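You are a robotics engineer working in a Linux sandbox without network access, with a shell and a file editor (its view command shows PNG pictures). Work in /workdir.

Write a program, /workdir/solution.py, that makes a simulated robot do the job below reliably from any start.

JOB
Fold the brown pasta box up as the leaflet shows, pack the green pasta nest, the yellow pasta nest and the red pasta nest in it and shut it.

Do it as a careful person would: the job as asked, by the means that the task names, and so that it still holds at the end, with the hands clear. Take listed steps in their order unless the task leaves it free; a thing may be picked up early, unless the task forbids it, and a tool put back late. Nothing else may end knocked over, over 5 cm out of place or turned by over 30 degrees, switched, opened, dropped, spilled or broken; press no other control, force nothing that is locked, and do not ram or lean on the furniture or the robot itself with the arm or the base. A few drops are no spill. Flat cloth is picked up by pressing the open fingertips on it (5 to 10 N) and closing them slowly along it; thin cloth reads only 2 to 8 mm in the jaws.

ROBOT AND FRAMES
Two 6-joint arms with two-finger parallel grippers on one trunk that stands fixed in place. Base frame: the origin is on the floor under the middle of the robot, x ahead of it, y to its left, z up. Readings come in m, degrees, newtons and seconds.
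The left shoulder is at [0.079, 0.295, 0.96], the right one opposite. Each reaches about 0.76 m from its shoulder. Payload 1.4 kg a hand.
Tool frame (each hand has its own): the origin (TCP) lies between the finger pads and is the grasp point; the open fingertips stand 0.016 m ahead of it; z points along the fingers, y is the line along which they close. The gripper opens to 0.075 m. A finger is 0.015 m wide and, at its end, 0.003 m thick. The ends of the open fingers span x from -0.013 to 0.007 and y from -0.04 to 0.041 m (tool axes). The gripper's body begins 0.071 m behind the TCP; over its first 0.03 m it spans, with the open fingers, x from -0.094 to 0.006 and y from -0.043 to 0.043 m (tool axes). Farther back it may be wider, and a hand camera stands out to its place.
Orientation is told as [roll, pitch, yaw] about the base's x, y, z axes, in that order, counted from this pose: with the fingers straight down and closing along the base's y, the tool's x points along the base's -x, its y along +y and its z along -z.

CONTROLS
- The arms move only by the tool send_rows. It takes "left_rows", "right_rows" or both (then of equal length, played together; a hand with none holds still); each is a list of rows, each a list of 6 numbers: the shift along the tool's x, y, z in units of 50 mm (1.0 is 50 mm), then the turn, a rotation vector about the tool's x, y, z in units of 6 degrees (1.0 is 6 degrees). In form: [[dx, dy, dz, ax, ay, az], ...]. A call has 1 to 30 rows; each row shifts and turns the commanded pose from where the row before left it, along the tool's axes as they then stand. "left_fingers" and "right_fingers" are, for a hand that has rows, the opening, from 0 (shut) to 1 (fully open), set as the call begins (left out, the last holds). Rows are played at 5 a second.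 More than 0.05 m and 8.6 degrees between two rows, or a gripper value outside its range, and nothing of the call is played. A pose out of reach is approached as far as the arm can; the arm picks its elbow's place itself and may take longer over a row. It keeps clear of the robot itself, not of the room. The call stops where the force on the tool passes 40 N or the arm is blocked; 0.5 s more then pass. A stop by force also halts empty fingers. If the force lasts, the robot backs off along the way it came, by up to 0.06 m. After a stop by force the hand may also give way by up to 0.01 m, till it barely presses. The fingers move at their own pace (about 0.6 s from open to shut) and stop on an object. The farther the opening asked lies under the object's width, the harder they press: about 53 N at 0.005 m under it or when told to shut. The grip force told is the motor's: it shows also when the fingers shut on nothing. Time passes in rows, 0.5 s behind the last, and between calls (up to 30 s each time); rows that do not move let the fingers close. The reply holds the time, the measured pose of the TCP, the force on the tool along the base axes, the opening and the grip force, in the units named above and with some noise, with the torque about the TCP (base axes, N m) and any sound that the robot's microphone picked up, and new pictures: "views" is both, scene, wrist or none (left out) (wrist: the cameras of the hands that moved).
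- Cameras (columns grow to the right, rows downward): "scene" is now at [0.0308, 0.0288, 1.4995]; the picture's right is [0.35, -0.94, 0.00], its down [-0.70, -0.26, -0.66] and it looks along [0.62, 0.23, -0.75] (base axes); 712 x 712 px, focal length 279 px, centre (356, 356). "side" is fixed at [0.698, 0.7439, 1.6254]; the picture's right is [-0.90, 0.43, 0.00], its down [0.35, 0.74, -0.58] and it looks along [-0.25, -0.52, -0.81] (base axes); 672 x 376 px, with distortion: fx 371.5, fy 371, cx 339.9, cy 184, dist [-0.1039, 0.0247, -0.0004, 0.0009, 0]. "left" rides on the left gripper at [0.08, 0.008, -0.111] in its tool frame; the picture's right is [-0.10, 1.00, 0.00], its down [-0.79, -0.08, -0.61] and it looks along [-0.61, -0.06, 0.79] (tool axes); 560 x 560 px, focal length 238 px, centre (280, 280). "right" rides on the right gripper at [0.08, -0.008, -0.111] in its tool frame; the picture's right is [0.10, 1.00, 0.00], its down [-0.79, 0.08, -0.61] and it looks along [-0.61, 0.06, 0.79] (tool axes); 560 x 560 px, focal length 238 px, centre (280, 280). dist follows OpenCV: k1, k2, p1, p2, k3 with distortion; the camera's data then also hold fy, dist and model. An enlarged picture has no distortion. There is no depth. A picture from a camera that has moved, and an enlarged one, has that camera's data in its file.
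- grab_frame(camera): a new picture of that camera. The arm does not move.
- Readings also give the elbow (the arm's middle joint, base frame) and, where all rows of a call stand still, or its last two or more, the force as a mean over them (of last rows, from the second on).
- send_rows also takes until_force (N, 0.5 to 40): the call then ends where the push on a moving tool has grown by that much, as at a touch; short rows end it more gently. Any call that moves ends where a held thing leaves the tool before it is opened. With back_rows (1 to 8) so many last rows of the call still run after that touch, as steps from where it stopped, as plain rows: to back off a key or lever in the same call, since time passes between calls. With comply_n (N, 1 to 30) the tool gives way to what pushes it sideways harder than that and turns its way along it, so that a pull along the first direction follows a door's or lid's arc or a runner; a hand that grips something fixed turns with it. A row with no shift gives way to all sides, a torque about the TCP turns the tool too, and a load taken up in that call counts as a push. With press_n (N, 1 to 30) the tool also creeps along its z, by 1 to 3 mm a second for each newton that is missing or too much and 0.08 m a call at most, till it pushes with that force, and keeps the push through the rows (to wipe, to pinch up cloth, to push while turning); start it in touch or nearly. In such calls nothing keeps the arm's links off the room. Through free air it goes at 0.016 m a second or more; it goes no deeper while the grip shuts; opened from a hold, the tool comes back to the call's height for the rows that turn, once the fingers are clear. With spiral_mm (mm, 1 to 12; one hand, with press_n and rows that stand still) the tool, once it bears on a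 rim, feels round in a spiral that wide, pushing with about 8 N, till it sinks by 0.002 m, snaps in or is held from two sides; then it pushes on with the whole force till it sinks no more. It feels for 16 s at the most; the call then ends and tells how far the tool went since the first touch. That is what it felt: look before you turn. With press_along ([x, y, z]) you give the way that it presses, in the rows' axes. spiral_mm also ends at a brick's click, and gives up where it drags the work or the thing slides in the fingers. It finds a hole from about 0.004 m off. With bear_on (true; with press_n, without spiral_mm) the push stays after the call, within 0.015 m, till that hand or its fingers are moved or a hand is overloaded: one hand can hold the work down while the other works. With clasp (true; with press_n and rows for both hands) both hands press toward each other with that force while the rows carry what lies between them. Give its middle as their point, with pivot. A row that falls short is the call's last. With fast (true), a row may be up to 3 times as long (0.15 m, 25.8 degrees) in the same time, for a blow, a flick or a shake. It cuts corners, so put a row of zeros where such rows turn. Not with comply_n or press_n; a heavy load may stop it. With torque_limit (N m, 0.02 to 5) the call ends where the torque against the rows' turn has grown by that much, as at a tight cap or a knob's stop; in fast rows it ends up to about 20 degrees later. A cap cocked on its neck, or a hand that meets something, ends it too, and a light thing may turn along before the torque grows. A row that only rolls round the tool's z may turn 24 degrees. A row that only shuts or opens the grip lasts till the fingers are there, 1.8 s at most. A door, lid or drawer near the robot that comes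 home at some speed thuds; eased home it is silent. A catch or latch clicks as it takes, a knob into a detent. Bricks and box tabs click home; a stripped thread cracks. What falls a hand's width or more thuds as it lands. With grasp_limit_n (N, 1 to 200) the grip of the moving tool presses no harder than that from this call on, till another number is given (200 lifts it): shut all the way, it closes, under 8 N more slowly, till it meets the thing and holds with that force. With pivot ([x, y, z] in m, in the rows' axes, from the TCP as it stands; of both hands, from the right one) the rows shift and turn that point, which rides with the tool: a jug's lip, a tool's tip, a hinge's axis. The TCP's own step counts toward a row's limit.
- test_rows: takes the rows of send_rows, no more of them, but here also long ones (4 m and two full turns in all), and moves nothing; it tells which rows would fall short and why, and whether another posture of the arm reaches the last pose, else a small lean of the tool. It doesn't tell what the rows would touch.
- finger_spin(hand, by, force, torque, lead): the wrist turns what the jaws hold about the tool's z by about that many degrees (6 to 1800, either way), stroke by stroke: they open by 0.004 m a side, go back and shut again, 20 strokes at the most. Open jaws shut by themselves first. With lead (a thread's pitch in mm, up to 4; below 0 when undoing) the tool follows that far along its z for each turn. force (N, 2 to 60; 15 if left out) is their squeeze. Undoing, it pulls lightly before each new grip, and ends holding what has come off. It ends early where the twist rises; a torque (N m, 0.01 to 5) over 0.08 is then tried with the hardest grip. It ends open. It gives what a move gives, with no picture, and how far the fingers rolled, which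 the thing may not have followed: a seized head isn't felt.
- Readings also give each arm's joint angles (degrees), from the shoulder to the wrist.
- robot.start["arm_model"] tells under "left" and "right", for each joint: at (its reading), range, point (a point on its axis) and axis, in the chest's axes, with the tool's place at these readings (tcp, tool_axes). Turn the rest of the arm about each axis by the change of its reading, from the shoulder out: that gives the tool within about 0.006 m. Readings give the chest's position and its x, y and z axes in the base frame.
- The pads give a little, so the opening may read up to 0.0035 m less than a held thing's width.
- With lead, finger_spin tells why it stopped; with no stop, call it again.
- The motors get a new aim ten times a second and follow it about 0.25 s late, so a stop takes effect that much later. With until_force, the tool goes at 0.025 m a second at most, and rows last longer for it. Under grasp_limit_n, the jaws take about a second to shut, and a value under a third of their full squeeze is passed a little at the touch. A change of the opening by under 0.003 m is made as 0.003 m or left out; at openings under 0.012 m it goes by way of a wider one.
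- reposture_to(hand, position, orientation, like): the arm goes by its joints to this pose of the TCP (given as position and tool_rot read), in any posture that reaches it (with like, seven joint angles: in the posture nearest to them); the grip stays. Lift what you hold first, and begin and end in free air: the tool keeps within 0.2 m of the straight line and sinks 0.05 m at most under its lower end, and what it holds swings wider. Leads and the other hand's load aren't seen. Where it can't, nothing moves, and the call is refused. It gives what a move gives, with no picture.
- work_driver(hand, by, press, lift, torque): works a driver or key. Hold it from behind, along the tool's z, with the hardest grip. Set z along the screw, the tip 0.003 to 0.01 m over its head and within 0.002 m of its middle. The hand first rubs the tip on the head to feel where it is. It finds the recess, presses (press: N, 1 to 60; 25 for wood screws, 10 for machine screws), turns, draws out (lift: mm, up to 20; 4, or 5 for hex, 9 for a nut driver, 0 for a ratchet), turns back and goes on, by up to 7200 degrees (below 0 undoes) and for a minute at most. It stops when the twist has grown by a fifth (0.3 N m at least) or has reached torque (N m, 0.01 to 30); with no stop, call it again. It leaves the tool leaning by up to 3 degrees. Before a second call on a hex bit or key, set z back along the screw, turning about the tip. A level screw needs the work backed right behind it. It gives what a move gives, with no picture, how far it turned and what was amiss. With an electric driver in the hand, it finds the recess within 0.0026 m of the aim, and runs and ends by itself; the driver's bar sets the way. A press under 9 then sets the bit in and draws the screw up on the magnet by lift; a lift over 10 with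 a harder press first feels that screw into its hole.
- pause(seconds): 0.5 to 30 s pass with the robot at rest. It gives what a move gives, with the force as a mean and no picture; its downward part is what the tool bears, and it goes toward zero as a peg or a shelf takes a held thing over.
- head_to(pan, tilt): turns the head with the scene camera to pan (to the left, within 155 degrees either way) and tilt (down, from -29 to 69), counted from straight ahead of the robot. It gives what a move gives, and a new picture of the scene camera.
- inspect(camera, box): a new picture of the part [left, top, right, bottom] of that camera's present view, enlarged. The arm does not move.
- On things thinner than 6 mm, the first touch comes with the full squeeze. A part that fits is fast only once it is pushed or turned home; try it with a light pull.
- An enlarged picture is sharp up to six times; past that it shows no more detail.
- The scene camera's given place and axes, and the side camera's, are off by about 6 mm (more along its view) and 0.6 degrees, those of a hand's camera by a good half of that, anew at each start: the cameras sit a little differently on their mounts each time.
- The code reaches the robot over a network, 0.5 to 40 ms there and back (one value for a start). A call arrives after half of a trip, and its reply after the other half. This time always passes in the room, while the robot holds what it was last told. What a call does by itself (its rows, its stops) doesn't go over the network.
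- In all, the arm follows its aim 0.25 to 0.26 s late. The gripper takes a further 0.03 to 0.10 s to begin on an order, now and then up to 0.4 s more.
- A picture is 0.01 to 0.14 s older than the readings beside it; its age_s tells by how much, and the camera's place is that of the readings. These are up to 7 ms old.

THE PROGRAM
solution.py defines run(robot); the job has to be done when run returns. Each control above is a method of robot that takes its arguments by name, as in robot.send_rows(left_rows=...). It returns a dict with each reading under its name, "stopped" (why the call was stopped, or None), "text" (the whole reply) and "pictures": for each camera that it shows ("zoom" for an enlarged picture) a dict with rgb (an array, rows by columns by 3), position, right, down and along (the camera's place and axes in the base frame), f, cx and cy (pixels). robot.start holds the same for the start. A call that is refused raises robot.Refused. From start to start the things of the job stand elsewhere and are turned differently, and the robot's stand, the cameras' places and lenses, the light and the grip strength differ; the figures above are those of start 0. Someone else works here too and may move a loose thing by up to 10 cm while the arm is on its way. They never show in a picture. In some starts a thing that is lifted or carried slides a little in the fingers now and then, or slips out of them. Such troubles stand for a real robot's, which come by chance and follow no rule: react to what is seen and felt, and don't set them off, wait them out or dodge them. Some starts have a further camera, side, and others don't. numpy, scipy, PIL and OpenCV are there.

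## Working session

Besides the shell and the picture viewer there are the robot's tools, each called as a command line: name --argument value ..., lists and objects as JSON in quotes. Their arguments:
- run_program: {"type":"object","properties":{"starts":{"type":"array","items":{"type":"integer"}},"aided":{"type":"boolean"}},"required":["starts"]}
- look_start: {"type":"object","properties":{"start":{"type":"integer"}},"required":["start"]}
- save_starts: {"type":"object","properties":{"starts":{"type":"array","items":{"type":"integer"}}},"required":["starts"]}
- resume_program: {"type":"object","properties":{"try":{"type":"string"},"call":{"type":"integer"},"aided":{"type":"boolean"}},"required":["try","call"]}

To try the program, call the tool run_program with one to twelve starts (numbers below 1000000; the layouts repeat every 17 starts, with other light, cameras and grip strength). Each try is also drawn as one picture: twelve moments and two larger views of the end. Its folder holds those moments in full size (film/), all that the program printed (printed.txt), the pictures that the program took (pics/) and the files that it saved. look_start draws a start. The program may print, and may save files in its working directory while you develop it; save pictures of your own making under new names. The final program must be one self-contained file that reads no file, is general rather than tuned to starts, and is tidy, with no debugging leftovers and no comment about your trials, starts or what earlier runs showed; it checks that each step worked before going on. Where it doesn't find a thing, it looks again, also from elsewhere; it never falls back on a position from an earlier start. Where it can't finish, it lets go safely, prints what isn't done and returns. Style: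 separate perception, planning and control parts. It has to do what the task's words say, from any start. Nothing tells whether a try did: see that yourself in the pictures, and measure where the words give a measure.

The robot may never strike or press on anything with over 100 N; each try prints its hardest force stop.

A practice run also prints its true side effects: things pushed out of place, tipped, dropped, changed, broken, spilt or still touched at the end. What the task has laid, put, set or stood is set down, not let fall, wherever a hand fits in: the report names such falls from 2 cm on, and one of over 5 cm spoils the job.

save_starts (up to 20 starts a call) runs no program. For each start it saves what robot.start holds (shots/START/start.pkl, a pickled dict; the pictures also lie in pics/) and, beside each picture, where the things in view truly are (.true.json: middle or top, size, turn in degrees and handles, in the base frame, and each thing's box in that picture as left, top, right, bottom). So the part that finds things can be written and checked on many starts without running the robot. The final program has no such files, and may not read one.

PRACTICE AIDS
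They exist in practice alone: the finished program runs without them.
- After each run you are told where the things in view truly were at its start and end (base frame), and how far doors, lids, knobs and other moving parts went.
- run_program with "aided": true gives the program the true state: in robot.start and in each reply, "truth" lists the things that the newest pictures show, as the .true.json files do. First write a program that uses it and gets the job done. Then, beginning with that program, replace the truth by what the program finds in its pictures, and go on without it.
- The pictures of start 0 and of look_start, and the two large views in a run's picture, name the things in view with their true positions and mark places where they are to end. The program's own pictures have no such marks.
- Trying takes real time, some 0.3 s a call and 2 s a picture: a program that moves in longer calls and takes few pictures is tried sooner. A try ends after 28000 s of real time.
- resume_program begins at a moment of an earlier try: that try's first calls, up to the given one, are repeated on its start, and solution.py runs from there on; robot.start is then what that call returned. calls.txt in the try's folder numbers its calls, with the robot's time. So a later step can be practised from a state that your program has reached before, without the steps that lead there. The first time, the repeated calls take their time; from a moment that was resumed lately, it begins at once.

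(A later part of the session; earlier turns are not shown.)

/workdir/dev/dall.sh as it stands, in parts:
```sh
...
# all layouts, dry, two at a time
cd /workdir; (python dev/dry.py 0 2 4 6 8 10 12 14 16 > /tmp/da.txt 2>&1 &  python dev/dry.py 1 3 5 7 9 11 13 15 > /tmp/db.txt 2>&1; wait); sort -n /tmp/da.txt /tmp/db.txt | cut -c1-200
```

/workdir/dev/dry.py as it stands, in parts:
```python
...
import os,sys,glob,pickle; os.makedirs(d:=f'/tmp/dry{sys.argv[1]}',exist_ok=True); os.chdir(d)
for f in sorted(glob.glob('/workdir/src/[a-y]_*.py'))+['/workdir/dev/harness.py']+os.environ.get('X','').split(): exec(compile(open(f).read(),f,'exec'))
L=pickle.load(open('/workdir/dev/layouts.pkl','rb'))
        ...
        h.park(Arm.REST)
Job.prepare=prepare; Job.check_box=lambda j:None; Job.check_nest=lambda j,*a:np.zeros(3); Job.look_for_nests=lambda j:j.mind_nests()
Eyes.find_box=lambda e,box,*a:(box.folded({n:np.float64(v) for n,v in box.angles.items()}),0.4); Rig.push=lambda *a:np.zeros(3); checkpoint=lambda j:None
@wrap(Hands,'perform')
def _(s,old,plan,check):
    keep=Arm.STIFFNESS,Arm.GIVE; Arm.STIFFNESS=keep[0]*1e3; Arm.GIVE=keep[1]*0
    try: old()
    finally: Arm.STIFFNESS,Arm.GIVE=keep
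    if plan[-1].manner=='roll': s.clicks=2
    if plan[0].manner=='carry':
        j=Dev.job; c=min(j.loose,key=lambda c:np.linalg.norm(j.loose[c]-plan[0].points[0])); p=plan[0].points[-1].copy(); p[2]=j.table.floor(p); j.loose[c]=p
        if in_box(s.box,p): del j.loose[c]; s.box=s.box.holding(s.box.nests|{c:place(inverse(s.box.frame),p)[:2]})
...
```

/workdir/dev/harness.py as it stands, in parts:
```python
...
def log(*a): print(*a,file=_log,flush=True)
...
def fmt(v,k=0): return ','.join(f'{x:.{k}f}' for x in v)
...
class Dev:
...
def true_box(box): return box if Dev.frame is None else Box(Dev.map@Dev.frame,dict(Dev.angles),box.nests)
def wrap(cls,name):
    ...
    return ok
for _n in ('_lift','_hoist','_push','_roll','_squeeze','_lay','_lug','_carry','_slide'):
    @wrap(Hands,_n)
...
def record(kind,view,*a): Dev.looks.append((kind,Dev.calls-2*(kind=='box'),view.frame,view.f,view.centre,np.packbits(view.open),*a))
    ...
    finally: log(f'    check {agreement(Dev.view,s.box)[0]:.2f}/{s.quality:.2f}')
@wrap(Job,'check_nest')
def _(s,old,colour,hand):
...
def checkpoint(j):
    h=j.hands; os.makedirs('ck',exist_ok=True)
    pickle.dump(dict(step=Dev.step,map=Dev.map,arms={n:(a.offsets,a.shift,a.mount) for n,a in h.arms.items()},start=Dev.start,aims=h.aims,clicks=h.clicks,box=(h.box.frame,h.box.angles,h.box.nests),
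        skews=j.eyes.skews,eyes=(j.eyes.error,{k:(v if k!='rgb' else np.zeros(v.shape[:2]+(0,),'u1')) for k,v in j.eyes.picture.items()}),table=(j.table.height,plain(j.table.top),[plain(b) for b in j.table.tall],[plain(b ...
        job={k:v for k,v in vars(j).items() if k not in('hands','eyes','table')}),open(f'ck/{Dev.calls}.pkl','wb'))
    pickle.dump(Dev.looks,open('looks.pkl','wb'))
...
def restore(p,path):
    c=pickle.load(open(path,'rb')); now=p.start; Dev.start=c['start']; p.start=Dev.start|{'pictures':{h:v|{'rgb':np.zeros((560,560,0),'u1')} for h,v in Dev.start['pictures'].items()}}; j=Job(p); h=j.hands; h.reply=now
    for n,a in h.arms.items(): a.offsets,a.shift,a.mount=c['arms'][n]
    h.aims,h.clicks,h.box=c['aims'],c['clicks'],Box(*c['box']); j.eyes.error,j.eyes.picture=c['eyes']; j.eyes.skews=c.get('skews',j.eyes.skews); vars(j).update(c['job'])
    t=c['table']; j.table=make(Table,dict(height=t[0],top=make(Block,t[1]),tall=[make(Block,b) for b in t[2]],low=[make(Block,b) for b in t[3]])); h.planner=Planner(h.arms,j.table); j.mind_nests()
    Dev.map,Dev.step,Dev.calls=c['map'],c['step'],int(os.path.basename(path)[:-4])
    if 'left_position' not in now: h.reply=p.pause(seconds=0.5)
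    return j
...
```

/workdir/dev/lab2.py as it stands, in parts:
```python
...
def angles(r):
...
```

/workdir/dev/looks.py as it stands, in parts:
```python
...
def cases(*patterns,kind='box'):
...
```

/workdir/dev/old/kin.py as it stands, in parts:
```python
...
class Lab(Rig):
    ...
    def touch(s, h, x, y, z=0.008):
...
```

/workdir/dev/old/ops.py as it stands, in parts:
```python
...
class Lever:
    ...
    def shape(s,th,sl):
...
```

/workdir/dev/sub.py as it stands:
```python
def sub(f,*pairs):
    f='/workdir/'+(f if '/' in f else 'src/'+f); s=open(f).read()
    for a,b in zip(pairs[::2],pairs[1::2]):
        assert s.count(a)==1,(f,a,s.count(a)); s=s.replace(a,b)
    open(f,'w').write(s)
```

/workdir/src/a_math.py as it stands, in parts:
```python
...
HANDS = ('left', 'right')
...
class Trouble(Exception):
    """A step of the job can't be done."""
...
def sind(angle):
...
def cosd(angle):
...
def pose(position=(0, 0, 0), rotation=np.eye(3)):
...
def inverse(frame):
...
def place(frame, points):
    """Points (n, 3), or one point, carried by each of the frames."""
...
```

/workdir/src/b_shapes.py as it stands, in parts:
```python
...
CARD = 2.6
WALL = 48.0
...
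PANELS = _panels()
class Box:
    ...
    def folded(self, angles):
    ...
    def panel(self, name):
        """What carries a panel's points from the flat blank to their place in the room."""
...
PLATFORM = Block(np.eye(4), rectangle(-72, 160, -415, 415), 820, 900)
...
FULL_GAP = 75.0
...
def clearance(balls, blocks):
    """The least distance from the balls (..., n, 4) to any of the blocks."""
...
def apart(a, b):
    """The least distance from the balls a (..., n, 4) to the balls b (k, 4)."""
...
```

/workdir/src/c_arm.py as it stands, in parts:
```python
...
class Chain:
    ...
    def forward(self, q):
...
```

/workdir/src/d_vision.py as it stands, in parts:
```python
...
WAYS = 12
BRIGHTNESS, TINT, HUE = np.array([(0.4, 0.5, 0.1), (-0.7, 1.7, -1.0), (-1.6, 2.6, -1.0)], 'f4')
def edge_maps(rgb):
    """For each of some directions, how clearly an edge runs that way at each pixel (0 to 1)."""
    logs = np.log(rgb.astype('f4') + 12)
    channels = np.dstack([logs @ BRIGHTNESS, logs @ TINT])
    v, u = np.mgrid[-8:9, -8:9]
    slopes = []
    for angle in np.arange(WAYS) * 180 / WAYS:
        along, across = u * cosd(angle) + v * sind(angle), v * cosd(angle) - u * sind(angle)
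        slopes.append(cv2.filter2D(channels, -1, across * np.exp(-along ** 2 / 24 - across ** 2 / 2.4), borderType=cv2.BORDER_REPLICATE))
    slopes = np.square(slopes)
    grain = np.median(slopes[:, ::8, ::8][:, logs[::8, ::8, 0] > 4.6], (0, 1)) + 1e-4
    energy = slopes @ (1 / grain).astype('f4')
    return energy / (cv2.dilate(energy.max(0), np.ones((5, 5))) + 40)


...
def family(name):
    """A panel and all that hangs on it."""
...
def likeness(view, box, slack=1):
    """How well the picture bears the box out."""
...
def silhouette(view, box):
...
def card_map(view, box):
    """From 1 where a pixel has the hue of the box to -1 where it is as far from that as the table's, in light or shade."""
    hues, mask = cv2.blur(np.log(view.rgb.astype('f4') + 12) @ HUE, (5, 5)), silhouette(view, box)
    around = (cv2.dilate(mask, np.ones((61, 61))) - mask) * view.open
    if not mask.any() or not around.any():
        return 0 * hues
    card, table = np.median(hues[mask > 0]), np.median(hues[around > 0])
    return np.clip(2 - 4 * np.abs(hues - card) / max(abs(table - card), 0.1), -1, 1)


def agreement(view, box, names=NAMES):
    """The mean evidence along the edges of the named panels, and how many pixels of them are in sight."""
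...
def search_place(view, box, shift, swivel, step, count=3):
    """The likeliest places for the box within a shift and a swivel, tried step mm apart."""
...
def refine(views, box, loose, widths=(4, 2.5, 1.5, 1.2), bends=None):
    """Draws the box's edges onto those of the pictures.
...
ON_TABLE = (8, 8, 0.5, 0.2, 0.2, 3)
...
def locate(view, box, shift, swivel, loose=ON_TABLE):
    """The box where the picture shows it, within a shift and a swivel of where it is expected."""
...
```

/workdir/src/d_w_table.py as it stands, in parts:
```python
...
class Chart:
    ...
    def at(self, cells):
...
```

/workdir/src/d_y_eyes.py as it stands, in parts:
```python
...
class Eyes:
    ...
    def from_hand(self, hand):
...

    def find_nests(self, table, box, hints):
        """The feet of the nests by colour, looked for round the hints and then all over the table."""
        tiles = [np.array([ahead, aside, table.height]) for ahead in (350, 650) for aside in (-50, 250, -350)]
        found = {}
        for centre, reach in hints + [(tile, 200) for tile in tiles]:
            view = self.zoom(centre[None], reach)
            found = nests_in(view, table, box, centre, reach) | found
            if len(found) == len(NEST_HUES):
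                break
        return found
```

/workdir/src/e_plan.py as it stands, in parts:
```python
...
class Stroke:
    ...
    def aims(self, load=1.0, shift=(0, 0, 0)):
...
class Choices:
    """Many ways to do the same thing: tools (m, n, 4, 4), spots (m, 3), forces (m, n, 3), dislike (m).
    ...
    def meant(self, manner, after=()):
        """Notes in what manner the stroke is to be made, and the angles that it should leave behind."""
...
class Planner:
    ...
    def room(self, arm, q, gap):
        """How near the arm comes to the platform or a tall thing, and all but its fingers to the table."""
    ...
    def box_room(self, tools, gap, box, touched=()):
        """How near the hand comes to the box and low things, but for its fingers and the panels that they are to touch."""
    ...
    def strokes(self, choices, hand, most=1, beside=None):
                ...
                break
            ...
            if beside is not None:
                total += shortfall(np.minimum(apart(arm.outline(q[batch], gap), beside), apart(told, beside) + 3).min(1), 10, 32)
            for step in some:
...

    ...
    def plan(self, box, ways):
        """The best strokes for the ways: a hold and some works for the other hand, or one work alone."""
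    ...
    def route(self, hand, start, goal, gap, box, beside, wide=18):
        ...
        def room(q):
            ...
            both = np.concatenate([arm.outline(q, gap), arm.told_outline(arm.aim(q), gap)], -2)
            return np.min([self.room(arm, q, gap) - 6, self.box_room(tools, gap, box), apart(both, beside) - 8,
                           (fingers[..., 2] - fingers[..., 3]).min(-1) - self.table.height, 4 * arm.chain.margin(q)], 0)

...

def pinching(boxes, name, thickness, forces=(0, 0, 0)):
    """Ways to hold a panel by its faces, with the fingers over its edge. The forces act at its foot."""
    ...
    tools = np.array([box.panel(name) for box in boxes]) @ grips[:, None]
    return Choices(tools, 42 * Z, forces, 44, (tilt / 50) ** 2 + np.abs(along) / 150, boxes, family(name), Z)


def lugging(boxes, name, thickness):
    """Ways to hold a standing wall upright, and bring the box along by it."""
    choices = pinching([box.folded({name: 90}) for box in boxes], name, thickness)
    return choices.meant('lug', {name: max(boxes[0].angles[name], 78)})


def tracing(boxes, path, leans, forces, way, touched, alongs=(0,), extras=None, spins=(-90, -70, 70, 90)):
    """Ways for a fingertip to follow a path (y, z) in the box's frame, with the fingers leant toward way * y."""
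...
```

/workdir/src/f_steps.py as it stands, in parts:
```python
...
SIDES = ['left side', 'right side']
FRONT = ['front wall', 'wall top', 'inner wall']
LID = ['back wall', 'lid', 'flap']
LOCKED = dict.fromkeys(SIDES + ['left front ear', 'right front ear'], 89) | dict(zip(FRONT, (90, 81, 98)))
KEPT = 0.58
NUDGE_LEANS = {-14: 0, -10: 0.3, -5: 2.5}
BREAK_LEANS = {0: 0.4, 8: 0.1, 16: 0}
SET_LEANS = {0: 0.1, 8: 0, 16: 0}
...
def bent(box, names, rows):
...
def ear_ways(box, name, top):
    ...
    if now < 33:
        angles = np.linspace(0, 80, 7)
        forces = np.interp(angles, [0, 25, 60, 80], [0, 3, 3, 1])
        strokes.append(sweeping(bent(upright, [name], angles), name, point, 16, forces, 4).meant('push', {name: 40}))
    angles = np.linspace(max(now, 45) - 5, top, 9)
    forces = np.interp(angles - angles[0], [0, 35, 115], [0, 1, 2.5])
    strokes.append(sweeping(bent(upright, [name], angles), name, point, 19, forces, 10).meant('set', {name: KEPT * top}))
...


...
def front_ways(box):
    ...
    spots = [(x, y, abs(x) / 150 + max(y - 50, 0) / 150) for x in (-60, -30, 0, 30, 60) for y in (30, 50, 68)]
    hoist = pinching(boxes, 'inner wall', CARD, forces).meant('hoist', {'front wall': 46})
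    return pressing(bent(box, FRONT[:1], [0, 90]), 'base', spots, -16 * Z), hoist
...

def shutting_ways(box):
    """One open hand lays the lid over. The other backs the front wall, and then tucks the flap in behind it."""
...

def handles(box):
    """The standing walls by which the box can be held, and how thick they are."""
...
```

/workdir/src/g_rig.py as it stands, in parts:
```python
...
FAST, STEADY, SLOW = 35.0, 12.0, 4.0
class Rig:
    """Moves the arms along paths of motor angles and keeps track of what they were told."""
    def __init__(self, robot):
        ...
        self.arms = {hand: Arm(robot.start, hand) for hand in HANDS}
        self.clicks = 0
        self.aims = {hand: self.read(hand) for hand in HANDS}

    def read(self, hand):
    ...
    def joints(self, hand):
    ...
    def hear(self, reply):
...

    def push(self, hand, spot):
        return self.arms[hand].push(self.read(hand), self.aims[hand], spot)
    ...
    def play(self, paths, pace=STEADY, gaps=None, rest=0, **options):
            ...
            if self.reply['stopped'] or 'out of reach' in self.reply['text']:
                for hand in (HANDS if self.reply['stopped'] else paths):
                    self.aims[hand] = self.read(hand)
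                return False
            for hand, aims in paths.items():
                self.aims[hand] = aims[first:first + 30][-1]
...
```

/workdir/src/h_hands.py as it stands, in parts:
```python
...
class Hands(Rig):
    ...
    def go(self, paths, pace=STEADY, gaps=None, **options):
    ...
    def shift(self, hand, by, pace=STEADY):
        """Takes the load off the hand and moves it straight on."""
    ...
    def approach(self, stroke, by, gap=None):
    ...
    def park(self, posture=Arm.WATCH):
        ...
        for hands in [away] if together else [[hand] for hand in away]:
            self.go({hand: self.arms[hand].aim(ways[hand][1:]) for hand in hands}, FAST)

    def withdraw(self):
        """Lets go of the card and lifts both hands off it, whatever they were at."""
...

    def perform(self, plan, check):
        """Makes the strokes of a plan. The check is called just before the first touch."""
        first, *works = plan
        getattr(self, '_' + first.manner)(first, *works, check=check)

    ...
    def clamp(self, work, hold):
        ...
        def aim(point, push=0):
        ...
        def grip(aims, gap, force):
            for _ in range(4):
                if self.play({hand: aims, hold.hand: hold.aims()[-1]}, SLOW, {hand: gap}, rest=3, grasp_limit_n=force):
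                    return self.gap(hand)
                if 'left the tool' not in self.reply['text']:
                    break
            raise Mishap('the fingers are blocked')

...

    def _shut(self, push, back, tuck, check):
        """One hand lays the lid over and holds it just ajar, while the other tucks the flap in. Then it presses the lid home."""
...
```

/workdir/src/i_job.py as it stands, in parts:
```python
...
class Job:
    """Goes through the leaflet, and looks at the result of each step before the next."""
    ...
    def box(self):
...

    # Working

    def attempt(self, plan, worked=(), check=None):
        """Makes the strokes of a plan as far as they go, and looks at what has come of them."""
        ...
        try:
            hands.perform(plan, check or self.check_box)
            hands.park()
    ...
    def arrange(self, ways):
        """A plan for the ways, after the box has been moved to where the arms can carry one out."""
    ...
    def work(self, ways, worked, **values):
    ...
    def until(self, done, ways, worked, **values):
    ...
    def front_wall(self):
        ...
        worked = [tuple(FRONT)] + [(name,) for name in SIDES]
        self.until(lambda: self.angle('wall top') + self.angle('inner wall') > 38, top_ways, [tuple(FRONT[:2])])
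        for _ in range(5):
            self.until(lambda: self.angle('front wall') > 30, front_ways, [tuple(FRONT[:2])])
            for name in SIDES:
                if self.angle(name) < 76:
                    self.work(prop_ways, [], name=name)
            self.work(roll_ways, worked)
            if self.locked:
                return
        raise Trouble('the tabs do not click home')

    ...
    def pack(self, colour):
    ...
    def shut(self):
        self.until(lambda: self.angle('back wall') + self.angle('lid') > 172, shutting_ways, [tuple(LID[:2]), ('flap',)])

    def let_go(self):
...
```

```bash
cd /workdir; cp -r src /tmp/src_065; cat > /tmp/e1.py <<'E'
exec(open('/workdir/dev/sub.py').read())
sub('e_plan.py',
"def pinching(boxes, name, thickness, forces=(0, 0, 0)):","def pinching(boxes, name, thickness, gap, forces=(0, 0, 0)):",
"return Choices(tools, 42 * Z, forces, 44,","return Choices(tools, 42 * Z, forces, gap,",
"for box in boxes], name, thickness)","for box in boxes], name, thickness, 44)",
"apart(told, beside) + 3)","apart(told, beside) - 2)",
"""            return np.min([self.room(arm, q, gap) - 6, self.box_room(tools, gap, box), apart(both, beside) - 8,
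""","""            return np.min([self.room(arm, q, gap) - 6, self.box_room(tools, gap, box), apart(both, beside) - 8, clearance(both, [PLATFORM]) - 8,
""")
sub('f_steps.py',
"pinching(boxes, 'inner wall', CARD, forces)","pinching(boxes, 'inner wall', CARD, 70, forces)",
"""        angles = np.linspace(0, 80, 7)
        forces = np.interp(angles, [0, 25, 60, 80], [0, 3, 3, 1])""","""        angles = np.r_[-22, np.linspace(0, 80, 7)]
        forces = np.interp(angles, [0, 25, 60, 80], [0, 3, 3, 1])""",
"""    angles = np.linspace(max(now, 45) - 5, top, 9)
    forces = np.interp(angles - angles[0], [0, 35, 115], [0, 1, 2.5])""","""    angles = np.linspace(max(now, 40) - 18, top, 10)
    forces = np.interp(angles - angles[0], [18, 53, 133], [0, 1, 2.5])""")
s=open('/workdir/src/f_steps.py').read(); a=s.index('def shutting_ways'); b=s.index('def handles')
s=s[:a]+'''def flap_edge(box):
    return place(box.panel('flap'), (0, 308.5, 0))


def lid_push(box):
    """The leading finger of the open hand lays the lid over, and the other one comes to stand behind the back wall.

    A lid that is folded already would jam its wings on the ears, unless that other finger stands the wall up first.
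    """
    wall, lid, flap = (box.angles[name] for name in LID)
    # back wall, lid, how far up the lid the leading fingertip lies, its force and the fingers' lean
    if lid < 42:
        rows = [(wall - 4, lid - 3, 100, 0, 50), (56, 8, 90, 1, 46), (70, 10, 80, 1.5, 42), (82, 13, 72, 2, 40), (90, 20, 68, 3, 38),
                (90, 34, 66, 4, 38), (90, 46, 66, 5, 38)]
    else:
        rows = [(wall - 4, lid - 5, 72, 0, 64), (56, 52, 71, 1, 64), (63, 53, 70, 3, 63), (70, 53, 69, 4, 57), (77, 53, 68, 4.5, 51),
                (84, 54, 67, 4.5, 45), (90, 55, 66, 4.5, 39)]
    rows = np.array(rows + [(90, AJAR, 65, 4.5, 38), (90, 60, 65, 5, 37), (90, 64, 64, 5.5, 36), (90, 68, 62, 6, 35), (90, 74, 61, 11, 35),
                            (90, 80, 60, 16, 34), (90, 86, 60, 16, 31), (90, 90, 60, 12, 28)])
    rows[1:, :2] = np.maximum(rows[1:, :2], rows[0, :2])
    boxes = [shape.folded({'flap': max(flap, 100 * (shape.angles['lid'] > 62))}) for shape in bent(box, LID[:2], rows[:, :2])]
    frames = inverse(box.frame) @ np.array([shape.panel('lid') for shape in boxes])
    path = place(frames, PANELS['lid'].crease * Y) + frames[:, :3, 1] * rows[:, 2:3]
    push = tracing(boxes, path[:, 1:], rows[:, 4], frames[:, 1:3, 2] * rows[:, 3:4], -1, family('back wall'), spins=(-90, 90))
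    leading = np.sign(push.tools[:, 0, :3, 1] @ -box.frame[:3, 1])[:, None] * FULL_GAP / 2 * Y
    push.tools, push.spots, push.gap = push.tools @ pose(-leading)[:, None], push.spots + leading, FULL_GAP
    return push.meant('shut', zip(LID, (90, 90, 85)))


def shutting_ways(box):
    """One hand lays the lid over. The other backs the front wall, and then tucks the flap in behind it."""
    back = tracing(bent(box, LID[:2], [(90, 30), (90, 45), (90, AJAR)]), [(-79, 35)] * 3, [0] * 3, [(1.5, 0)] * 3, 1, FRONT,
                   extras={8: 0.2, 16: 0.1, 24: 0, 32: 0, 40: 0.1}, spins=range(-135, 136, 45))
    flap = box.angles['flap']
    rows = np.array([(AJAR, flap, 0), (AJAR, max(flap, 66), 1), (AJAR, max(flap, 80), 2), (AJAR, 94, 3.5), (60, 102, 4.5), (64, 105, 4.5),
                     (68, 105, 4.5), (69, 105, 4.5), (69, 105, 4.5)])
    boxes = bent(box.folded({'back wall': 90}), LID[1:], rows[:, :2])
    path = np.maximum(place(inverse(box.frame), np.array([flap_edge(shape) for shape in boxes]))[:, 1:] - [0, 12], [-np.inf, WALL + 8])
    tuck = tracing(boxes, path, [0] * len(rows), rows[:, 2:] * [1, 0], 1, FRONT + LID, extras={0: 0, 5: 0.05, 10: 0.4},
                   spins=(-100, -90, -80, 80, 90, 100))
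    return lid_push(box), back, tuck


'''+s[b:]
s=s.replace("KEPT = 0.58\n","KEPT = 0.58\nAJAR = 58\n")
open('/workdir/src/f_steps.py','w').write(s)
sub('g_rig.py',
"        self.clicks = 0\n","        self.clicks, self.astray = 0, set()\n",
"""                for hand in (HANDS if self.reply['stopped'] else paths):
                    self.aims[hand] = self.read(hand)
""","""                for hand in (HANDS if self.reply['stopped'] else paths):
                    self.aims[hand] = self.read(hand)
                    self.astray.add(hand)
""",
"""    def push(self, hand, spot):""","""    def resync(self):
        """After a move that fell short, the robot's aim is not quite known. In free air it can be set anew."""
        for hand in sorted(self.astray):
            tool = self.arms[hand].chain.forward(self.aims[hand])
            orientation = Rotation.from_matrix(tool[:3, :3] * [-1, 1, -1]).as_euler('xyz', degrees=True)
            with contextlib.suppress(self.robot.Refused):
                self.hear(self.robot.reposture_to(hand=hand, position=(tool[:3, 3] / 1000).tolist(), orientation=orientation.tolist(),
                                                  like=list(self.reply[hand + '_joint angles'])))
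                self.astray.remove(hand)

    def push(self, hand, spot):""")
sub('h_hands.py',
"""for hand in hands}, FAST)
""","""for hand in hands}, FAST)
        self.resync()
""",
"""    def perform(self, plan, check):
        \"\"\"Makes the strokes of a plan. The check is called just before the first touch.\"\"\"
        first, *works = plan
        getattr(self, '_' + first.manner)(first, *works, check=check)""",
"""    def perform(self, plan, **looks):
        \"\"\"Makes the strokes of a plan. Of the looks, check is called just before the first touch.\"\"\"
        getattr(self, '_' + plan[0].manner)(*plan, **looks)""")
s=open('/workdir/src/h_hands.py').read(); a=s.index('    def _shut(')
s=s[:a]+'''    def _shut(self, push, back, tuck, check, gauge):
        """One hand lays the lid over and holds it ajar, while the other tucks the flap in. Then it presses the lid home.

        The gauge tells how much too low the flap's edge hangs, as the tucking hand sees it.
        """
        self.approach(back, 12 * back.entry)
        check()
        self.go({back.hand: back.aims(0)[0]}, SLOW)
        self.approach(push, 10 * push.entry - 5 * Z)
        self.go({push.hand: push.aims()[:8], back.hand: back.aims()[[0] * 8]}, 10)
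        self.box = tuck.boxes[0]
        self.approach(tuck, 18 * tuck.entry)
        pushes, lag = push.aims(1, 0.45 * gauge(tuck.hand) * Z), np.zeros(3)
        self.go({push.hand: pushes[7]}, SLOW)
        for step, pushed in enumerate((7, 7, 7, 7, 8, 9, 10, 11, 12)):
            self.go({tuck.hand: tuck.aims(1, lag)[step], push.hand: pushes[pushed]}, 6)
            lag = np.clip(lag + 0.7 * (tuck.points[step] - place(self.tool(tuck.hand), tuck.spot)), -10, 10) * [1, 1, 0]
        self.go({push.hand: pushes[13]}, SLOW)
        self.shift(tuck.hand, 30 * tuck.entry + 5 * Z)
        self.go({push.hand: push.aims()[14]}, SLOW)
        self.go({push.hand: push.arm.aim(push.joints[-1], -18 * Z, push.spot)}, SLOW, rest=15)
        self.shift(push.hand, 60 * Z + 30 * push.entry)
        self.box = self.box.folded(push.after)
'''
open('/workdir/src/h_hands.py','w').write(s)
sub('d_y_eyes.py',
"""    def find_nests(self""","""    def find_lid(self, hand, box):
        \"\"\"The box as a hand sees it from close by, where its lid may be some degrees off.\"\"\"
        view = self.from_hand(hand)
        guesses = bent(box, ['lid'], box.angles['lid'] + np.arange(-6, 10, 3))
        fits = [refine([view], guess, (3, 3, 3, 0.5, 0.5, 1), (7, 4, 2.5, 1.5), {'lid': 4, 'flap': 3})[0] for guess in guesses]
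        seen = max(fits, key=lambda fit: likeness(view, fit))
        return seen if agreement(view, seen, family('lid'))[0] > 0.15 else box

    def find_nests(self""")
sub('i_job.py',
"""    # Working

    def attempt(self, plan, worked=(), check=None):""","""    def gauge_flap(self, hand):
        \"\"\"How much lower the flap's edge hangs than it should.\"\"\"
        return np.clip(flap_edge(self.box)[2] - flap_edge(self.eyes.find_lid(hand, self.box))[2], -15, 25)

    # Working

    def attempt(self, plan, worked=(), **looks):""",
"hands.perform(plan, check or self.check_box)","hands.perform(plan, **{'check': self.check_box} | looks)",
"""        self.until(lambda: self.angle('wall top') + self.angle('inner wall') > 38, top_ways, [tuple(FRONT[:2])])
        for _ in range(5):
            self.until(lambda: self.angle('front wall') > 30, front_ways, [tuple(FRONT[:2])])
            for name in SIDES:
                if self.angle(name) < 76:
                    self.work(prop_ways, [], name=name)
            self.work(roll_ways, worked)
            if self.locked:
                return
""","""        for _ in range(12):
            if self.angle('wall top') + self.angle('inner wall') < 38:
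                self.work(top_ways, [tuple(FRONT[:2])])
            elif self.angle('front wall') < 30:
                self.work(front_ways, [tuple(FRONT[:2])])
            else:
                for name in SIDES:
                    if self.angle(name) < 76:
                        self.work(prop_ways, [], name=name)
                self.work(roll_ways, worked)
            if self.locked:
                return
""",
"""        self.until(lambda: self.angle('back wall') + self.angle('lid') > 172, shutting_ways, [tuple(LID[:2]), ('flap',)])
""","""        for _ in range(4):
            self.attempt(self.arrange(shutting_ways), [tuple(LID[:2]), ('flap',)], gauge=self.gauge_flap)
            if self.angle('back wall') + self.angle('lid') > 172:
                return
        raise Trouble('the lid does not stay shut')
""")
sub('dev/harness.py',
"def _(s,old,plan,check):","def _(s,old,plan,**k):",
"@wrap(Job,'check_nest')","""@wrap(Eyes,'find_lid')
def _(s,old,hand,box):
    f=old(); v=Dev.view; tb=true_box(box); pack=lambda b:(b.frame,b.angles,b.nests); record('lid',v,pack(box),pack(tb),pack(f))
    e=lambda b:fmt(place(inverse(box.frame),flap_edge(b))[1:]); log(f'    lid plan {e(box)} seen {e(f)} true {e(tb)} q={agreement(v,f,family("lid"))[0]:.2f}'); return f
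@wrap(Job,'check_nest')""",
"skews=j.eyes.skews,","skews=j.eyes.skews,astray=h.astray,",
"j.eyes.skews=c.get('skews',j.eyes.skews);","j.eyes.skews=c.get('skews',j.eyes.skews); h.astray=c.get('astray',set(HANDS));",
"'_lug','_carry','_slide'):","'_lug','_carry','_slide','_shut'):")
sub('dev/dry.py',"def _(s,old,plan,check):","def _(s,old,plan,**k):","Job.check_box=lambda j:None;","Job.check_box=lambda j:None; Job.gauge_flap=lambda j,h:0; Rig.resync=lambda s:None;")
E
python /tmp/e1.py; mkdir -p /tmp/w
cat > /tmp/k1.py <<'E'
def edge_maps(rgb):
    logs = np.log(rgb.astype('f4') + 12)
    channels = np.dstack([logs @ BRIGHTNESS, logs @ TINT])
    v, u = np.mgrid[-8:9, -8:9]
    slopes = []
    for angle in np.arange(WAYS) * 180 / WAYS:
        along, across = u * cosd(angle) + v * sind(angle), v * cosd(angle) - u * sind(angle)
        sharp, soft = (across * np.exp(-along ** 2 / 24 - across ** 2 / width) for width in (2.4, 16))
        slopes.append(cv2.filter2D(channels, -1, sharp - soft * (sharp * across).sum() / (soft * across).sum(), borderType=cv2.BORDER_REPLICATE))
    slopes = np.square(slopes)
    grain = np.median(slopes[:, ::8, ::8][:, logs[::8, ::8, 0] > 4.6], (0, 1)) + 1e-4
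    energy = slopes @ (1 / grain).astype('f4')
    return energy / (cv2.dilate(energy.max(0), np.ones((5, 5))) + 40)
E
cat > /tmp/k2.py <<'E'
def card_map(view, box):
    logs = cv2.blur(np.log(view.rgb.astype('f4') + 12), (5, 5)); hues, light, mask = logs @ HUE, logs @ BRIGHTNESS, silhouette(view, box)
    around = (cv2.dilate(mask, np.ones((61, 61))) - mask) * view.open
    if not mask.any() or not around.any():
        return 0 * hues
    card, table = np.median(hues[mask > 0]), np.median(hues[around > 0])
    return np.clip(2 - 4 * np.abs(hues - card) / max(abs(table - card), 0.1), -1, 1) * np.clip((light - np.median(light[mask > 0]) + 0.5) / 0.3, 0, 1)
E
echo base; dev/margins.sh '065*' 064_start17 064_start24; echo k1; X=/tmp/k1.py dev/margins.sh '065*' 064_start17 064_start24; echo k2;  X=/tmp/k2.py dev/margins.sh '065*' 064_start17 064_start24
```

```text
base
109 mean q 0.337 min q 0.041
w 0 38 s28#69 L=71>L=5; 87 s19#304 P=19>P=100; 115 s28#82 L=80>L=18; 132 s28#380 F=1 T=33>F=-2 T=67; 145 s24#194 T=5>F=-1 T=103; 154 s17#305 P=32>P=104; 155 s28#412 T=33>F=-2 T=67; 161 s17#387 rw=26>rw=67 | q25 256
w 0.5 -275 s28#69 L=71>L=5; -188 s28#82 L=80>L=18; 145 s24#63 L=78>L=10; 169 s28#380 F=1 T=33>F=-2 T=67; 186 s24#144 R=75 rf=77>R=76 rf=99; 197 s28#412 T=33>F=-2 T=67; 206 s17#146 L=78 lb=39>L=78 lb=2; 215 s17#149 L=71 lb=91>L=71 lb=38 | q25 291
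w 1 -588 s28#69 L=71>L=5; -492 s28#82 L=80>L=18; -62 s24#63 L=78>L=10; 170 s19#501 P=52>P=76; 187 s24#144 R=75 rf=77>R=76 rf=99; 197 s28#186 R=71 rf=-1>R=72 rf=86; 206 s28#380 F=1 T=33>F=-2 T=67; 206 s28#455 F=1 T=33>T=12 | q25 306
k1
109 mean q 0.348 min q 0.235
w 0 103 s28#380 T=34>T=62; 131 s17#387 rw=26>rw=67; 136 s19#501 P=64>P=39; 165 s17#305 P=32>P=107; 168 s28#412 T=34>T=65; 179 s19#149 L=70 lb=88>L=70 lb=46; 183 s19#304 P=19>P=100; 191 s24#144 R=75 rf=77>R=75 rf=99 | q25 271
w 0.5 147 s28#380 T=34>T=62; 178 s19#149 L=70 lb=88>L=70 lb=46; 190 s24#144 R=75 rf=77>R=75 rf=99; 191 s28#69 L=71>L=8; 194 s14#128 R=73 rf=76>R=72 rf=103; 197 s17#149 L=72 lb=91>L=71 lb=47; 212 s14#157 L=70 lb=90>L=70 lb=56; 218 s17#159 L=73 lb=92>L=73 lb=47 | q25 311
w 1 -124 s28#69 L=71>L=8; -1 s28#82 L=80>L=19; 177 s19#149 L=70 lb=88>L=70 lb=46; 189 s24#144 R=75 rf=77>R=75 rf=99; 191 s28#380 T=34>T=62; 192 s14#128 R=73 rf=76>R=72 rf=103; 197 s17#149 L=72 lb=91>L=71 lb=47; 198 s24#63 L=77>L=36 | q25 337
k2
109 mean q 0.337 min q 0.041
w 0 38 s28#69 L=71>L=5; 87 s19#304 P=19>P=100; 115 s28#82 L=80>L=18; 132 s28#380 F=1 T=33>F=-2 T=67; 145 s24#194 T=5>F=-1 T=103; 154 s17#305 P=32>P=104; 155 s28#412 T=33>F=-2 T=67; 161 s17#387 rw=26>rw=67 | q25 256
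w 0.5 48 s28#69 L=71>L=5; 102 s28#82 L=80>L=18; 169 s28#380 F=1 T=33>F=-2 T=67; 186 s24#144 R=75 rf=77>R=76 rf=99; 194 s19#304 P=19>P=100; 195 s17#146 L=78 lb=39>L=78 lb=2; 195 s28#412 T=33>F=-2 T=67; 215 s17#149 L=71 lb=91>L=71 lb=38 | q25 300
w 1 58 s28#69 L=71>L=5; 88 s28#82 L=80>L=18; 186 s24#144 R=75 rf=77>R=76 rf=99; 199 s17#146 L=78 lb=39>L=78 lb=2; 206 s28#380 F=1 T=33>F=-2 T=67; 215 s17#149 L=71 lb=91>L=71 lb=38; 218 s14#157 L=70 lb=90>L=70 lb=58; 220 s19#149 L=70 lb=88>L=70 lb=39 | q25 326  File "/tmp/e1.py", line 74
    """After a move that fell short, the robot's aim is not quite known. In free air it can be set anew."""
                                              ^
SyntaxError: unterminated string literal (detected at line 74)
```

```bash
cd /workdir; diff -rq src /tmp/src_065; python - <<'E'
s=open('/tmp/e1.py').read()
s=s.replace('''        """After a move that fell short, the robot's aim is not quite known. In free air it can be set anew."""''','''        \\"\\"\\"After a move that fell short, the robot's aim is not quite known. In free air it can be set anew.\\"\\"\\"''')
open('/tmp/e1.py','w').write(s)
E
python /tmp/e1.py; diff -rq src /tmp/src_065; cat /tmp/k1.py /tmp/k2.py > /tmp/k3.py; X=/tmp/k3.py dev/margins.sh '065*' 064_start17 064_start24
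```

```text
Files src/d_y_eyes.py and /tmp/src_065/d_y_eyes.py differ
Files src/e_plan.py and /tmp/src_065/e_plan.py differ
Files src/f_steps.py and /tmp/src_065/f_steps.py differ
Files src/g_rig.py and /tmp/src_065/g_rig.py differ
Files src/h_hands.py and /tmp/src_065/h_hands.py differ
Files src/i_job.py and /tmp/src_065/i_job.py differ
109 mean q 0.348 min q 0.235
w 0 103 s28#380 T=34>T=62; 131 s17#387 rw=26>rw=67; 136 s19#501 P=64>P=39; 165 s17#305 P=32>P=107; 168 s28#412 T=34>T=65; 179 s19#149 L=70 lb=88>L=70 lb=46; 183 s19#304 P=19>P=100; 191 s24#144 R=75 rf=77>R=75 rf=99 | q25 271
w 0.5 147 s28#380 T=34>T=62; 179 s19#149 L=70 lb=88>L=70 lb=46; 190 s24#144 R=75 rf=77>R=75 rf=99; 197 s14#128 R=73 rf=76>R=72 rf=103; 197 s17#149 L=72 lb=91>L=71 lb=47; 212 s14#157 L=70 lb=90>L=70 lb=56; 217 s17#159 L=73 lb=92>L=73 lb=47; 218 s28#412 T=34>T=65 | q25 320
w 1 178 s19#149 L=70 lb=88>L=70 lb=46; 190 s24#144 R=75 rf=77>R=75 rf=99; 192 s28#380 T=34>T=62; 196 s14#128 R=73 rf=76>R=72 rf=103; 197 s17#149 L=72 lb=91>L=71 lb=47; 212 s14#157 L=70 lb=90>L=70 lb=56; 216 s17#159 L=73 lb=92>L=73 lb=47; 223 s24#103 L=75 lf=81>L=74 lf=39 | q25 355
```

```bash
cd /workdir; python - <<'E'
exec(open('/workdir/dev/sub.py').read())
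sub('d_vision.py',
'''    """For each of some directions, how clearly an edge runs that way at each pixel (0 to 1)."""''','''    """For each of some directions, how clearly a sharp edge runs that way at each pixel (0 to 1). The soft rim of a shadow does not count."""''',
'''        slopes.append(cv2.filter2D(channels, -1, across * np.exp(-along ** 2 / 24 - across ** 2 / 2.4), borderType=cv2.BORDER_REPLICATE))
''','''        sharp, soft = (across * np.exp(-along ** 2 / 24 - across ** 2 / width) for width in (2.4, 16))
        kernel = sharp - soft * (sharp * across).sum() / (soft * across).sum()
        slopes.append(cv2.filter2D(channels, -1, kernel, borderType=cv2.BORDER_REPLICATE))
''',
'''as the table's, in light or shade."""
    hues, mask = cv2.blur(np.log(view.rgb.astype('f4') + 12) @ HUE, (5, 5)), silhouette(view, box)
''','''as the table's. It is 0 in deep shade."""
    logs, mask = cv2.blur(np.log(view.rgb.astype('f4') + 12), (5, 5)), silhouette(view, box)
    hues, light = logs @ HUE, logs @ BRIGHTNESS
''',
'''    return np.clip(2 - 4 * np.abs(hues - card) / max(abs(table - card), 0.1), -1, 1)
''','''    lit = np.clip((light - np.median(light[mask > 0]) + 0.5) / 0.3, 0, 1)
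    return np.clip(2 - 4 * np.abs(hues - card) / max(abs(table - card), 0.1), -1, 1) * lit
''')
E
cat src/d_x_calib.py src/d_w_table.py | head -200; ls shots; ls /tmp/t*.py | head -30
```

```text
# ======================================================================================
# Perception: how the arms and cameras truly stand
# ======================================================================================

def level(frame, height=None):
    """The frame set flat on the table."""
    position = frame[:3, 3] if height is None else (*frame[:2, 3], height)
    return pose(position, pointing(Z, frame[:3, 0]))


class Sighting:
    """The flat blank as one camera saw it. A hand's camera comes with the joints' readings and aims."""

    def __init__(self, view, arm=None, readings=None, aims=None):
        self.view, self.arm, self.readings, self.aims = view, arm, readings, aims
        self.relative = self.whitener = self.quality = None

    def fit(self, boxes, loose, widths):
        """Fits the blank from each first guess and keeps the best."""
        fits = [refine([self.view], box, loose, some) for box in boxes for some in widths]
        box, information = max(fits, key=lambda fit: likeness(self.view, fit[0]))
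        self.relative, self.quality = inverse(self.view.frame) @ box.frame, agreement(self.view, box)[0]
        back = inverse(self.relative)
        lever = np.block([[back[:3, :3], np.cross(np.eye(3), back[:3, 3]) @ back[:3, :3]], [np.zeros((3, 3)), back[:3, :3]]])
        wobble = lever * np.r_[[0.6] * 3, [0.0035] * 3] * (self.arm is not None)
        self.whitener = np.linalg.inv(np.linalg.cholesky(np.linalg.inv(information / 4 + 1e-6 * np.eye(6)) + wobble @ wobble.T))
        return box


def calibrate(arms, head, sightings, guess):
    """Sets the arms' errors so that all sightings agree. Gives the blank's frame and the error of the head's camera."""
    of_arm = np.r_[[0.04] * 6, [4.0] * 3, [2.5] * 3, [0.005] * 3]
    spread = np.r_[15, 15, 10, 0.035, 5, 5, 8, [0.009] * 3, of_arm, of_arm]
    groups = {arm: [sighting for sighting in sightings if sighting.arm is arm] for arm in arms.values()}
    ordered = [head] + [sighting for group in groups.values() for sighting in group]
    relatives, whiteners = np.array([each.relative for each in ordered]), np.array([each.whitener for each in ordered])

    def apply(x):
        x = x * spread
        cameras = [head.view.frame @ twist(x[4:10])]
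        for (arm, group), errors in zip(groups.items(), x[10:].reshape(2, -1)):
            arm.offsets, arm.shift, arm.mount = errors[:6], errors[6:9], errors[9:]
            cameras.extend(arm.eye(np.array([each.readings for each in group]), np.array([each.aims for each in group])))
        return pose(x[:3]) @ guess @ twist(x[3] * np.eye(6)[5]), x[4:10], np.array(cameras)

    def misfit(x):
        frame, _, cameras = apply(x)
        return np.r_[rotate(whiteners, untwist(inverse(frame) @ cameras @ relatives)).ravel(), x]

    x = np.zeros(len(spread))
    for loss in ('soft_l1', 'cauchy'):
        x = least_squares(misfit, x, loss=loss, f_scale=1.5, ftol=1e-4).x
    frame, head_error, cameras = apply(x)
    expected = {each: Box(each.view.frame @ inverse(camera) @ frame) for each, camera in zip(ordered, cameras)}
    return frame, head_error, expected


def survey(arms, head, sightings, box):
    """Finds the blank in each picture and calibrates, then does both again from the better guesses."""
    for sighting in sightings:
        sighting.fit(search_place(sighting.view, box, 40, 9, 5, 2) + [box], (15, 15, 12, 4, 4, 4), [(16, 12, 9, 6, 4, 2.5, 1.5, 1.2)])
    for sighting, expected in calibrate(arms, head, sightings, box.frame)[2].items():
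        guesses = [expected, Box(sighting.view.frame @ sighting.relative)]
        sighting.fit(guesses, (4, 4, 4, 1, 1, 1), [(5, 3.5, 2.5, 1.5, 1.2), (2.5, 1.5, 1.2)])
    frame, head_error, _ = calibrate(arms, head, sightings, box.frame)
    return Box(frame), head_error


# ======================================================================================
# Perception: the table and the nests
# ======================================================================================

NEST_HUES = {'green': 88, 'yellow': 44, 'red': 8}


class Chart:
    """What a picture shows of a level plane, as seen from straight above, scale mm to a cell."""

    def __init__(self, view, centre, reach, scale):
        self.corner, self.scale = centre - [reach, reach, 0], scale
        self.points = self.at(np.moveaxis(np.mgrid[:int(2 * reach / scale), :int(2 * reach / scale)], 0, -1))
        self.rgb = cv2.remap(view.rgb, view.project(self.points).astype('f4'), None, cv2.INTER_LINEAR)
        self.shown = view.shows(self.points.reshape(-1, 3)).reshape(self.rgb.shape[:2])
        logs = cv2.GaussianBlur(np.log(self.rgb.astype('f4') + 12), (0, 0), 0.7)
        self.slopes = np.array(np.gradient(logs, axis=(0, 1)))

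    def at(self, cells):
        return self.corner + self.scale * np.concatenate([cells, 0 * cells[..., :1]], -1)

    def cells(self, points):
        cells = np.clip(np.round((points - self.corner)[..., :2] / self.scale), 0, len(self.rgb) - 1).astype(int)
        return cells[..., 0], cells[..., 1]

    def hull(self, mask):
        """The corners of the convex outline of the cells, anticlockwise."""
        ring = cv2.convexHull(np.argwhere(mask).astype('i4'))
        return self.at(cv2.approxPolyDP(ring, 6 / self.scale, True)[:, 0].astype(float))


def disc(radius):
    return cv2.getStructuringElement(cv2.MORPH_ELLIPSE, (2 * int(radius) + 1,) * 2)


def opened(mask, radius):
    return cv2.morphologyEx(mask.astype('u1'), cv2.MORPH_OPEN, disc(radius)) > 0


def closed(mask, radius):
    return cv2.morphologyEx(mask.astype('u1'), cv2.MORPH_CLOSE, disc(radius)) > 0


def patches(mask, least):
    count, labels, stats, _ = cv2.connectedComponentsWithStats(mask.astype('u1'), connectivity=4)
    return [labels == i for i in np.argsort(-stats[:, 4]) if i and stats[i, 4] >= least]


class Table:
    """The bare part of the table, which is the smooth area round the blank, and what stands beside it."""

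    def __init__(self, view, box):
        self.height = box.frame[2, 3]
        chart = Chart(view, np.array([550, 0, self.height]), 760, 3.0)
        blank = np.min([block.distance(chart.points) for block in box.blocks().values()], 0)
        sharp = np.square(chart.slopes).sum(0).max(-1) > 0.042 ** 2
        cloth = np.median(chart.rgb[(blank > 10) & (blank < 40) & chart.shown], 0)
        pallor = chart.rgb.min(-1) / (chart.rgb.max(-1) + 1.0)
        light = chart.rgb[..., 1] > 0.7 * cloth[1]
        pale = light & (pallor > 0.6 * cloth.min() / cloth.max() + 0.4) & (chart.rgb.max(-1) < 240)
        smooth, bare = (next(patch for patch in patches(opened(~closed(sharp, 4) & chart.shown & mask | (blank < 14), 4), 1)
                             if patch[chart.cells(box.frame[:3, 3])]) for mask in (True, ~pale))
        self.top = self._open_ended(chart, chart.hull(bare))
        rest = opened(~smooth & chart.shown, 5)
        printed = max(patches(closed(rest & light & (pallor > 0.72), 5), 3000), default=rest & False, key=lambda patch: (patch & sharp).sum())
        self.tall = [self._stand(chart.hull(printed), box.frame[:3, 3])] if printed.any() else []
        self.low = [Block(pose(self.height * Z), chart.hull(patch)[:, :2], 0, BOARD)
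                    for patch in patches(rest & (self.top.distance(chart.points) < -10), 150) if printed[patch].mean() < 0.2]

    @staticmethod
    def _open_ended(chart, ring):
        """The outline without those of its sides behind which the view is blocked."""
        top = Block(np.eye(4), ring[:, :2], -1000, 2000)
        beyond = np.linspace(ring, np.roll(ring, -1, 0), 9) + 25 * np.c_[top.normals, np.zeros(len(ring))]
        seen = chart.shown[chart.cells(beyond)].mean(0) > 0.7
        top.outline, top.normals = top.outline[seen], top.normals[seen]
        return top

    @staticmethod
    def _stand(ring, seen_from):
        """A card that leans back from the side of its outline that faces the box."""
        runs = np.roll(ring, -1, 0) - ring
        first = np.argmax(dot(np.cross(runs, Z), unit(seen_from - ring.mean(0))))
        frame = pose(ring[first], pointing(Z, runs[first]) @ turn(X, -22))
        return Block(frame, rectangle(-10, np.linalg.norm(runs[first]) + 10, 0, 200), -80, 310)

    def floor(self, point):
        """The height of what a nest at the point stands on."""
        boards = [block for block in self.low if np.ptp(block.outline, axis=0).max() > 150]
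        return self.height + BOARD * any(block.distance(np.r_[point[:2], self.height]) < 10 for block in boards)


def find_nests(view, centre, reach):
    """The middles of the nests' tops, by colour, taken to lie at the height of centre."""
    chart = Chart(view, centre, reach, 1.0)
    down, right = chart.slopes.mean(-1) * cv2.erode(chart.shown.astype('u1'), disc(2))
    strength = np.hypot(down, right) ** 2 + 0.05 ** 2
    v, u = np.mgrid[-28:29, -28:29]
    ring = ((np.hypot(u, v) > 5) & (np.hypot(u, v) < NEST_RADIUS)).astype('f4')
    ring /= ring.sum()
    angles = 2 * np.arctan2(u, v)
    rings = (cv2.filter2D((down ** 2 - right ** 2) / strength, -1, ring * np.cos(angles))
             + cv2.filter2D(2 * down * right / strength, -1, ring * np.sin(angles)))
    found = {}
    for row, column in sorted(np.argwhere((rings == cv2.dilate(rings, disc(30))) & (rings > 0.32)), key=lambda cell: rings[tuple(cell)]):
        near = np.linalg.norm(chart.points - chart.points[row, column], axis=-1) < NEST_RADIUS - 4
        hue, saturation, _ = cv2.cvtColor(chart.rgb[near & chart.shown].mean(0).astype('f4')[None, None], cv2.COLOR_RGB2HSV)[0, 0]
        if saturation > 0.25:
            found[min(NEST_HUES, key=lambda name: -cosd(hue - NEST_HUES[name]))] = chart.points[row, column]
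    return found


def in_box(box, point):
    return bool(np.all(np.abs(place(inverse(box.frame), point)[:2]) < (85, 70)))


def nests_in(view, table, box, centre, reach):
    """The feet of the nests that a picture shows within reach of the centre, by colour."""
    eye, found = view.frame[:3, 3], {}
    for colour, top in find_nests(view, np.r_[centre[:2], table.height + BOARD / 2 + NEST_HEIGHT], reach).items():
        floor = table.height + CARD if in_box(box, top) else table.floor(top)
        found[colour] = eye + (top - eye) * (floor + NEST_HEIGHT - eye[2]) / (top[2] - eye[2]) - NEST_HEIGHT * Z
    return found
0
1
10
11
12
13
14
15
16
2
3
4
5
6
7
8
9
/tmp/t.py
/tmp/t1.py
/tmp/t10.py
/tmp/t11.py
/tmp/t12.py
/tmp/t2.py
/tmp/t20.py
/tmp/t21.py
/tmp/t22.py
/tmp/t23.py
/tmp/t24.py
/tmp/t25.py
/tmp/t26.py
/tmp/t27.py
/tmp/t28.py
/tmp/t29.py
/tmp/t3.py
/tmp/t30.py
/tmp/t31.py
/tmp/t32.py
/tmp/t33.py
/tmp/t4.py
/tmp/t5.py
/tmp/t6.py
/tmp/t7.py
/tmp/t8.py
/tmp/t9.py
```

```bash
cd /workdir; (python dev/looks.py 065_start17 065_start14 > /tmp/la.txt 2>&1 & python dev/looks.py 065_start19 065_start28 > /tmp/lb.txt 2>&1; wait); cat /tmp/la.txt /tmp/lb.txt | cut -c1-150
```

```text
065_start17 547 q=0.10 err 3,5 [rf=8 rw=4] like 455/419 1248/1302 1911/1939
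065_start17 571 q=0.23 err 0,1 [F=6 rw=8] like 1157/1178 1048/490 1065/1368
065_start17 578 q=0.32 err 1,4 [B=5 D=-5] like 1709/717 507/485 1267/1257
065_start17 585 q=0.41 err 0,1 [rw=-5] like 2057/1670 795/598 1410/1423
4 of 54
065_start19 372 q=0.41 err 0,-0 [P=-5] like 1742/1729 764/627 1283/1313
065_start19 501 q=0.49 err -0,0 [rb=8 P=30] like 2019/1716 1360/1519 1270/1138
2 of 56
```

```bash
cd /workdir; cat > /tmp/t40.py <<'E'
import sys; A=sys.argv[1:]; sys.argv=sys.argv[:1]
exec(open('/workdir/dev/looks.py').read())
rng=np.random.default_rng(0)
def loc1(view,box): return locate(view,box,24,8)
def loc2(view,box):
    guesses=[box]+search_place(view,box,24,8,3,2); bends={n:3 for n in LID[:2] if box.angles['back wall']>20}
    return max((refine([view],g,ON_TABLE,w,bends)[0] for g in guesses for w in ((3,2,1.3),(7,5,3,2,1.3))),key=lambda f:likeness(view,f))
def loc3(view,box):
    shapes=[box]+[box.folded({'back wall':box.angles['back wall']+d}) for d in (-4,4) if box.angles['back wall']>20]
    guesses=[box]+[g for s in shapes for g in search_place(view,s,24,8,3,2)]; bends={n:3 for n in LID[:2] if box.angles['back wall']>20}
    return max((refine([view],g,ON_TABLE,(3,2,1.3),bends)[0] for g in guesses),key=lambda f:likeness(view,f))
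res={}
for c in cases(*A):
    tb=c['truth']
    if tb.angles['back wall']<20 or c['call']==547: continue
    v=c['views']()[0]; ref=refine([v],tb,ON_TABLE,(3,2,1.3),{n:2 for n in LID})[0]
    for k in range(6):
        e=ref.at(pose(np.r_[rng.normal(0,4,2),0])@ref.frame).folded({n:ref.angles[n]+rng.normal(0,4) for n in LID[:2]})
        for f in (loc1,loc2,loc3):
            r=f(v,e); res.setdefault(f.__name__,[]).append(np.linalg.norm((r.frame-ref.frame)[:2,3]))
for k,v in res.items(): print(k,len(v),np.mean(np.array(v)>2.5).round(2),np.round(np.percentile(v,[50,90,100]),1))
E
(python /tmp/t40.py 065_start17 & python /tmp/t40.py 065_start19; wait)
```

```text
loc1 36 0.0 [0.3 1.1 2. ]
loc2 36 0.0 [0.2 0.3 0.5]
loc3 36 0.0 [0.2 0.5 0.6]
loc1 90 0.12 [ 0.4  3.5 14.8]
loc2 90 0.09 [ 0.3  0.6 12. ]
loc3 90 0.06 [0.3 0.6 6. ]
```

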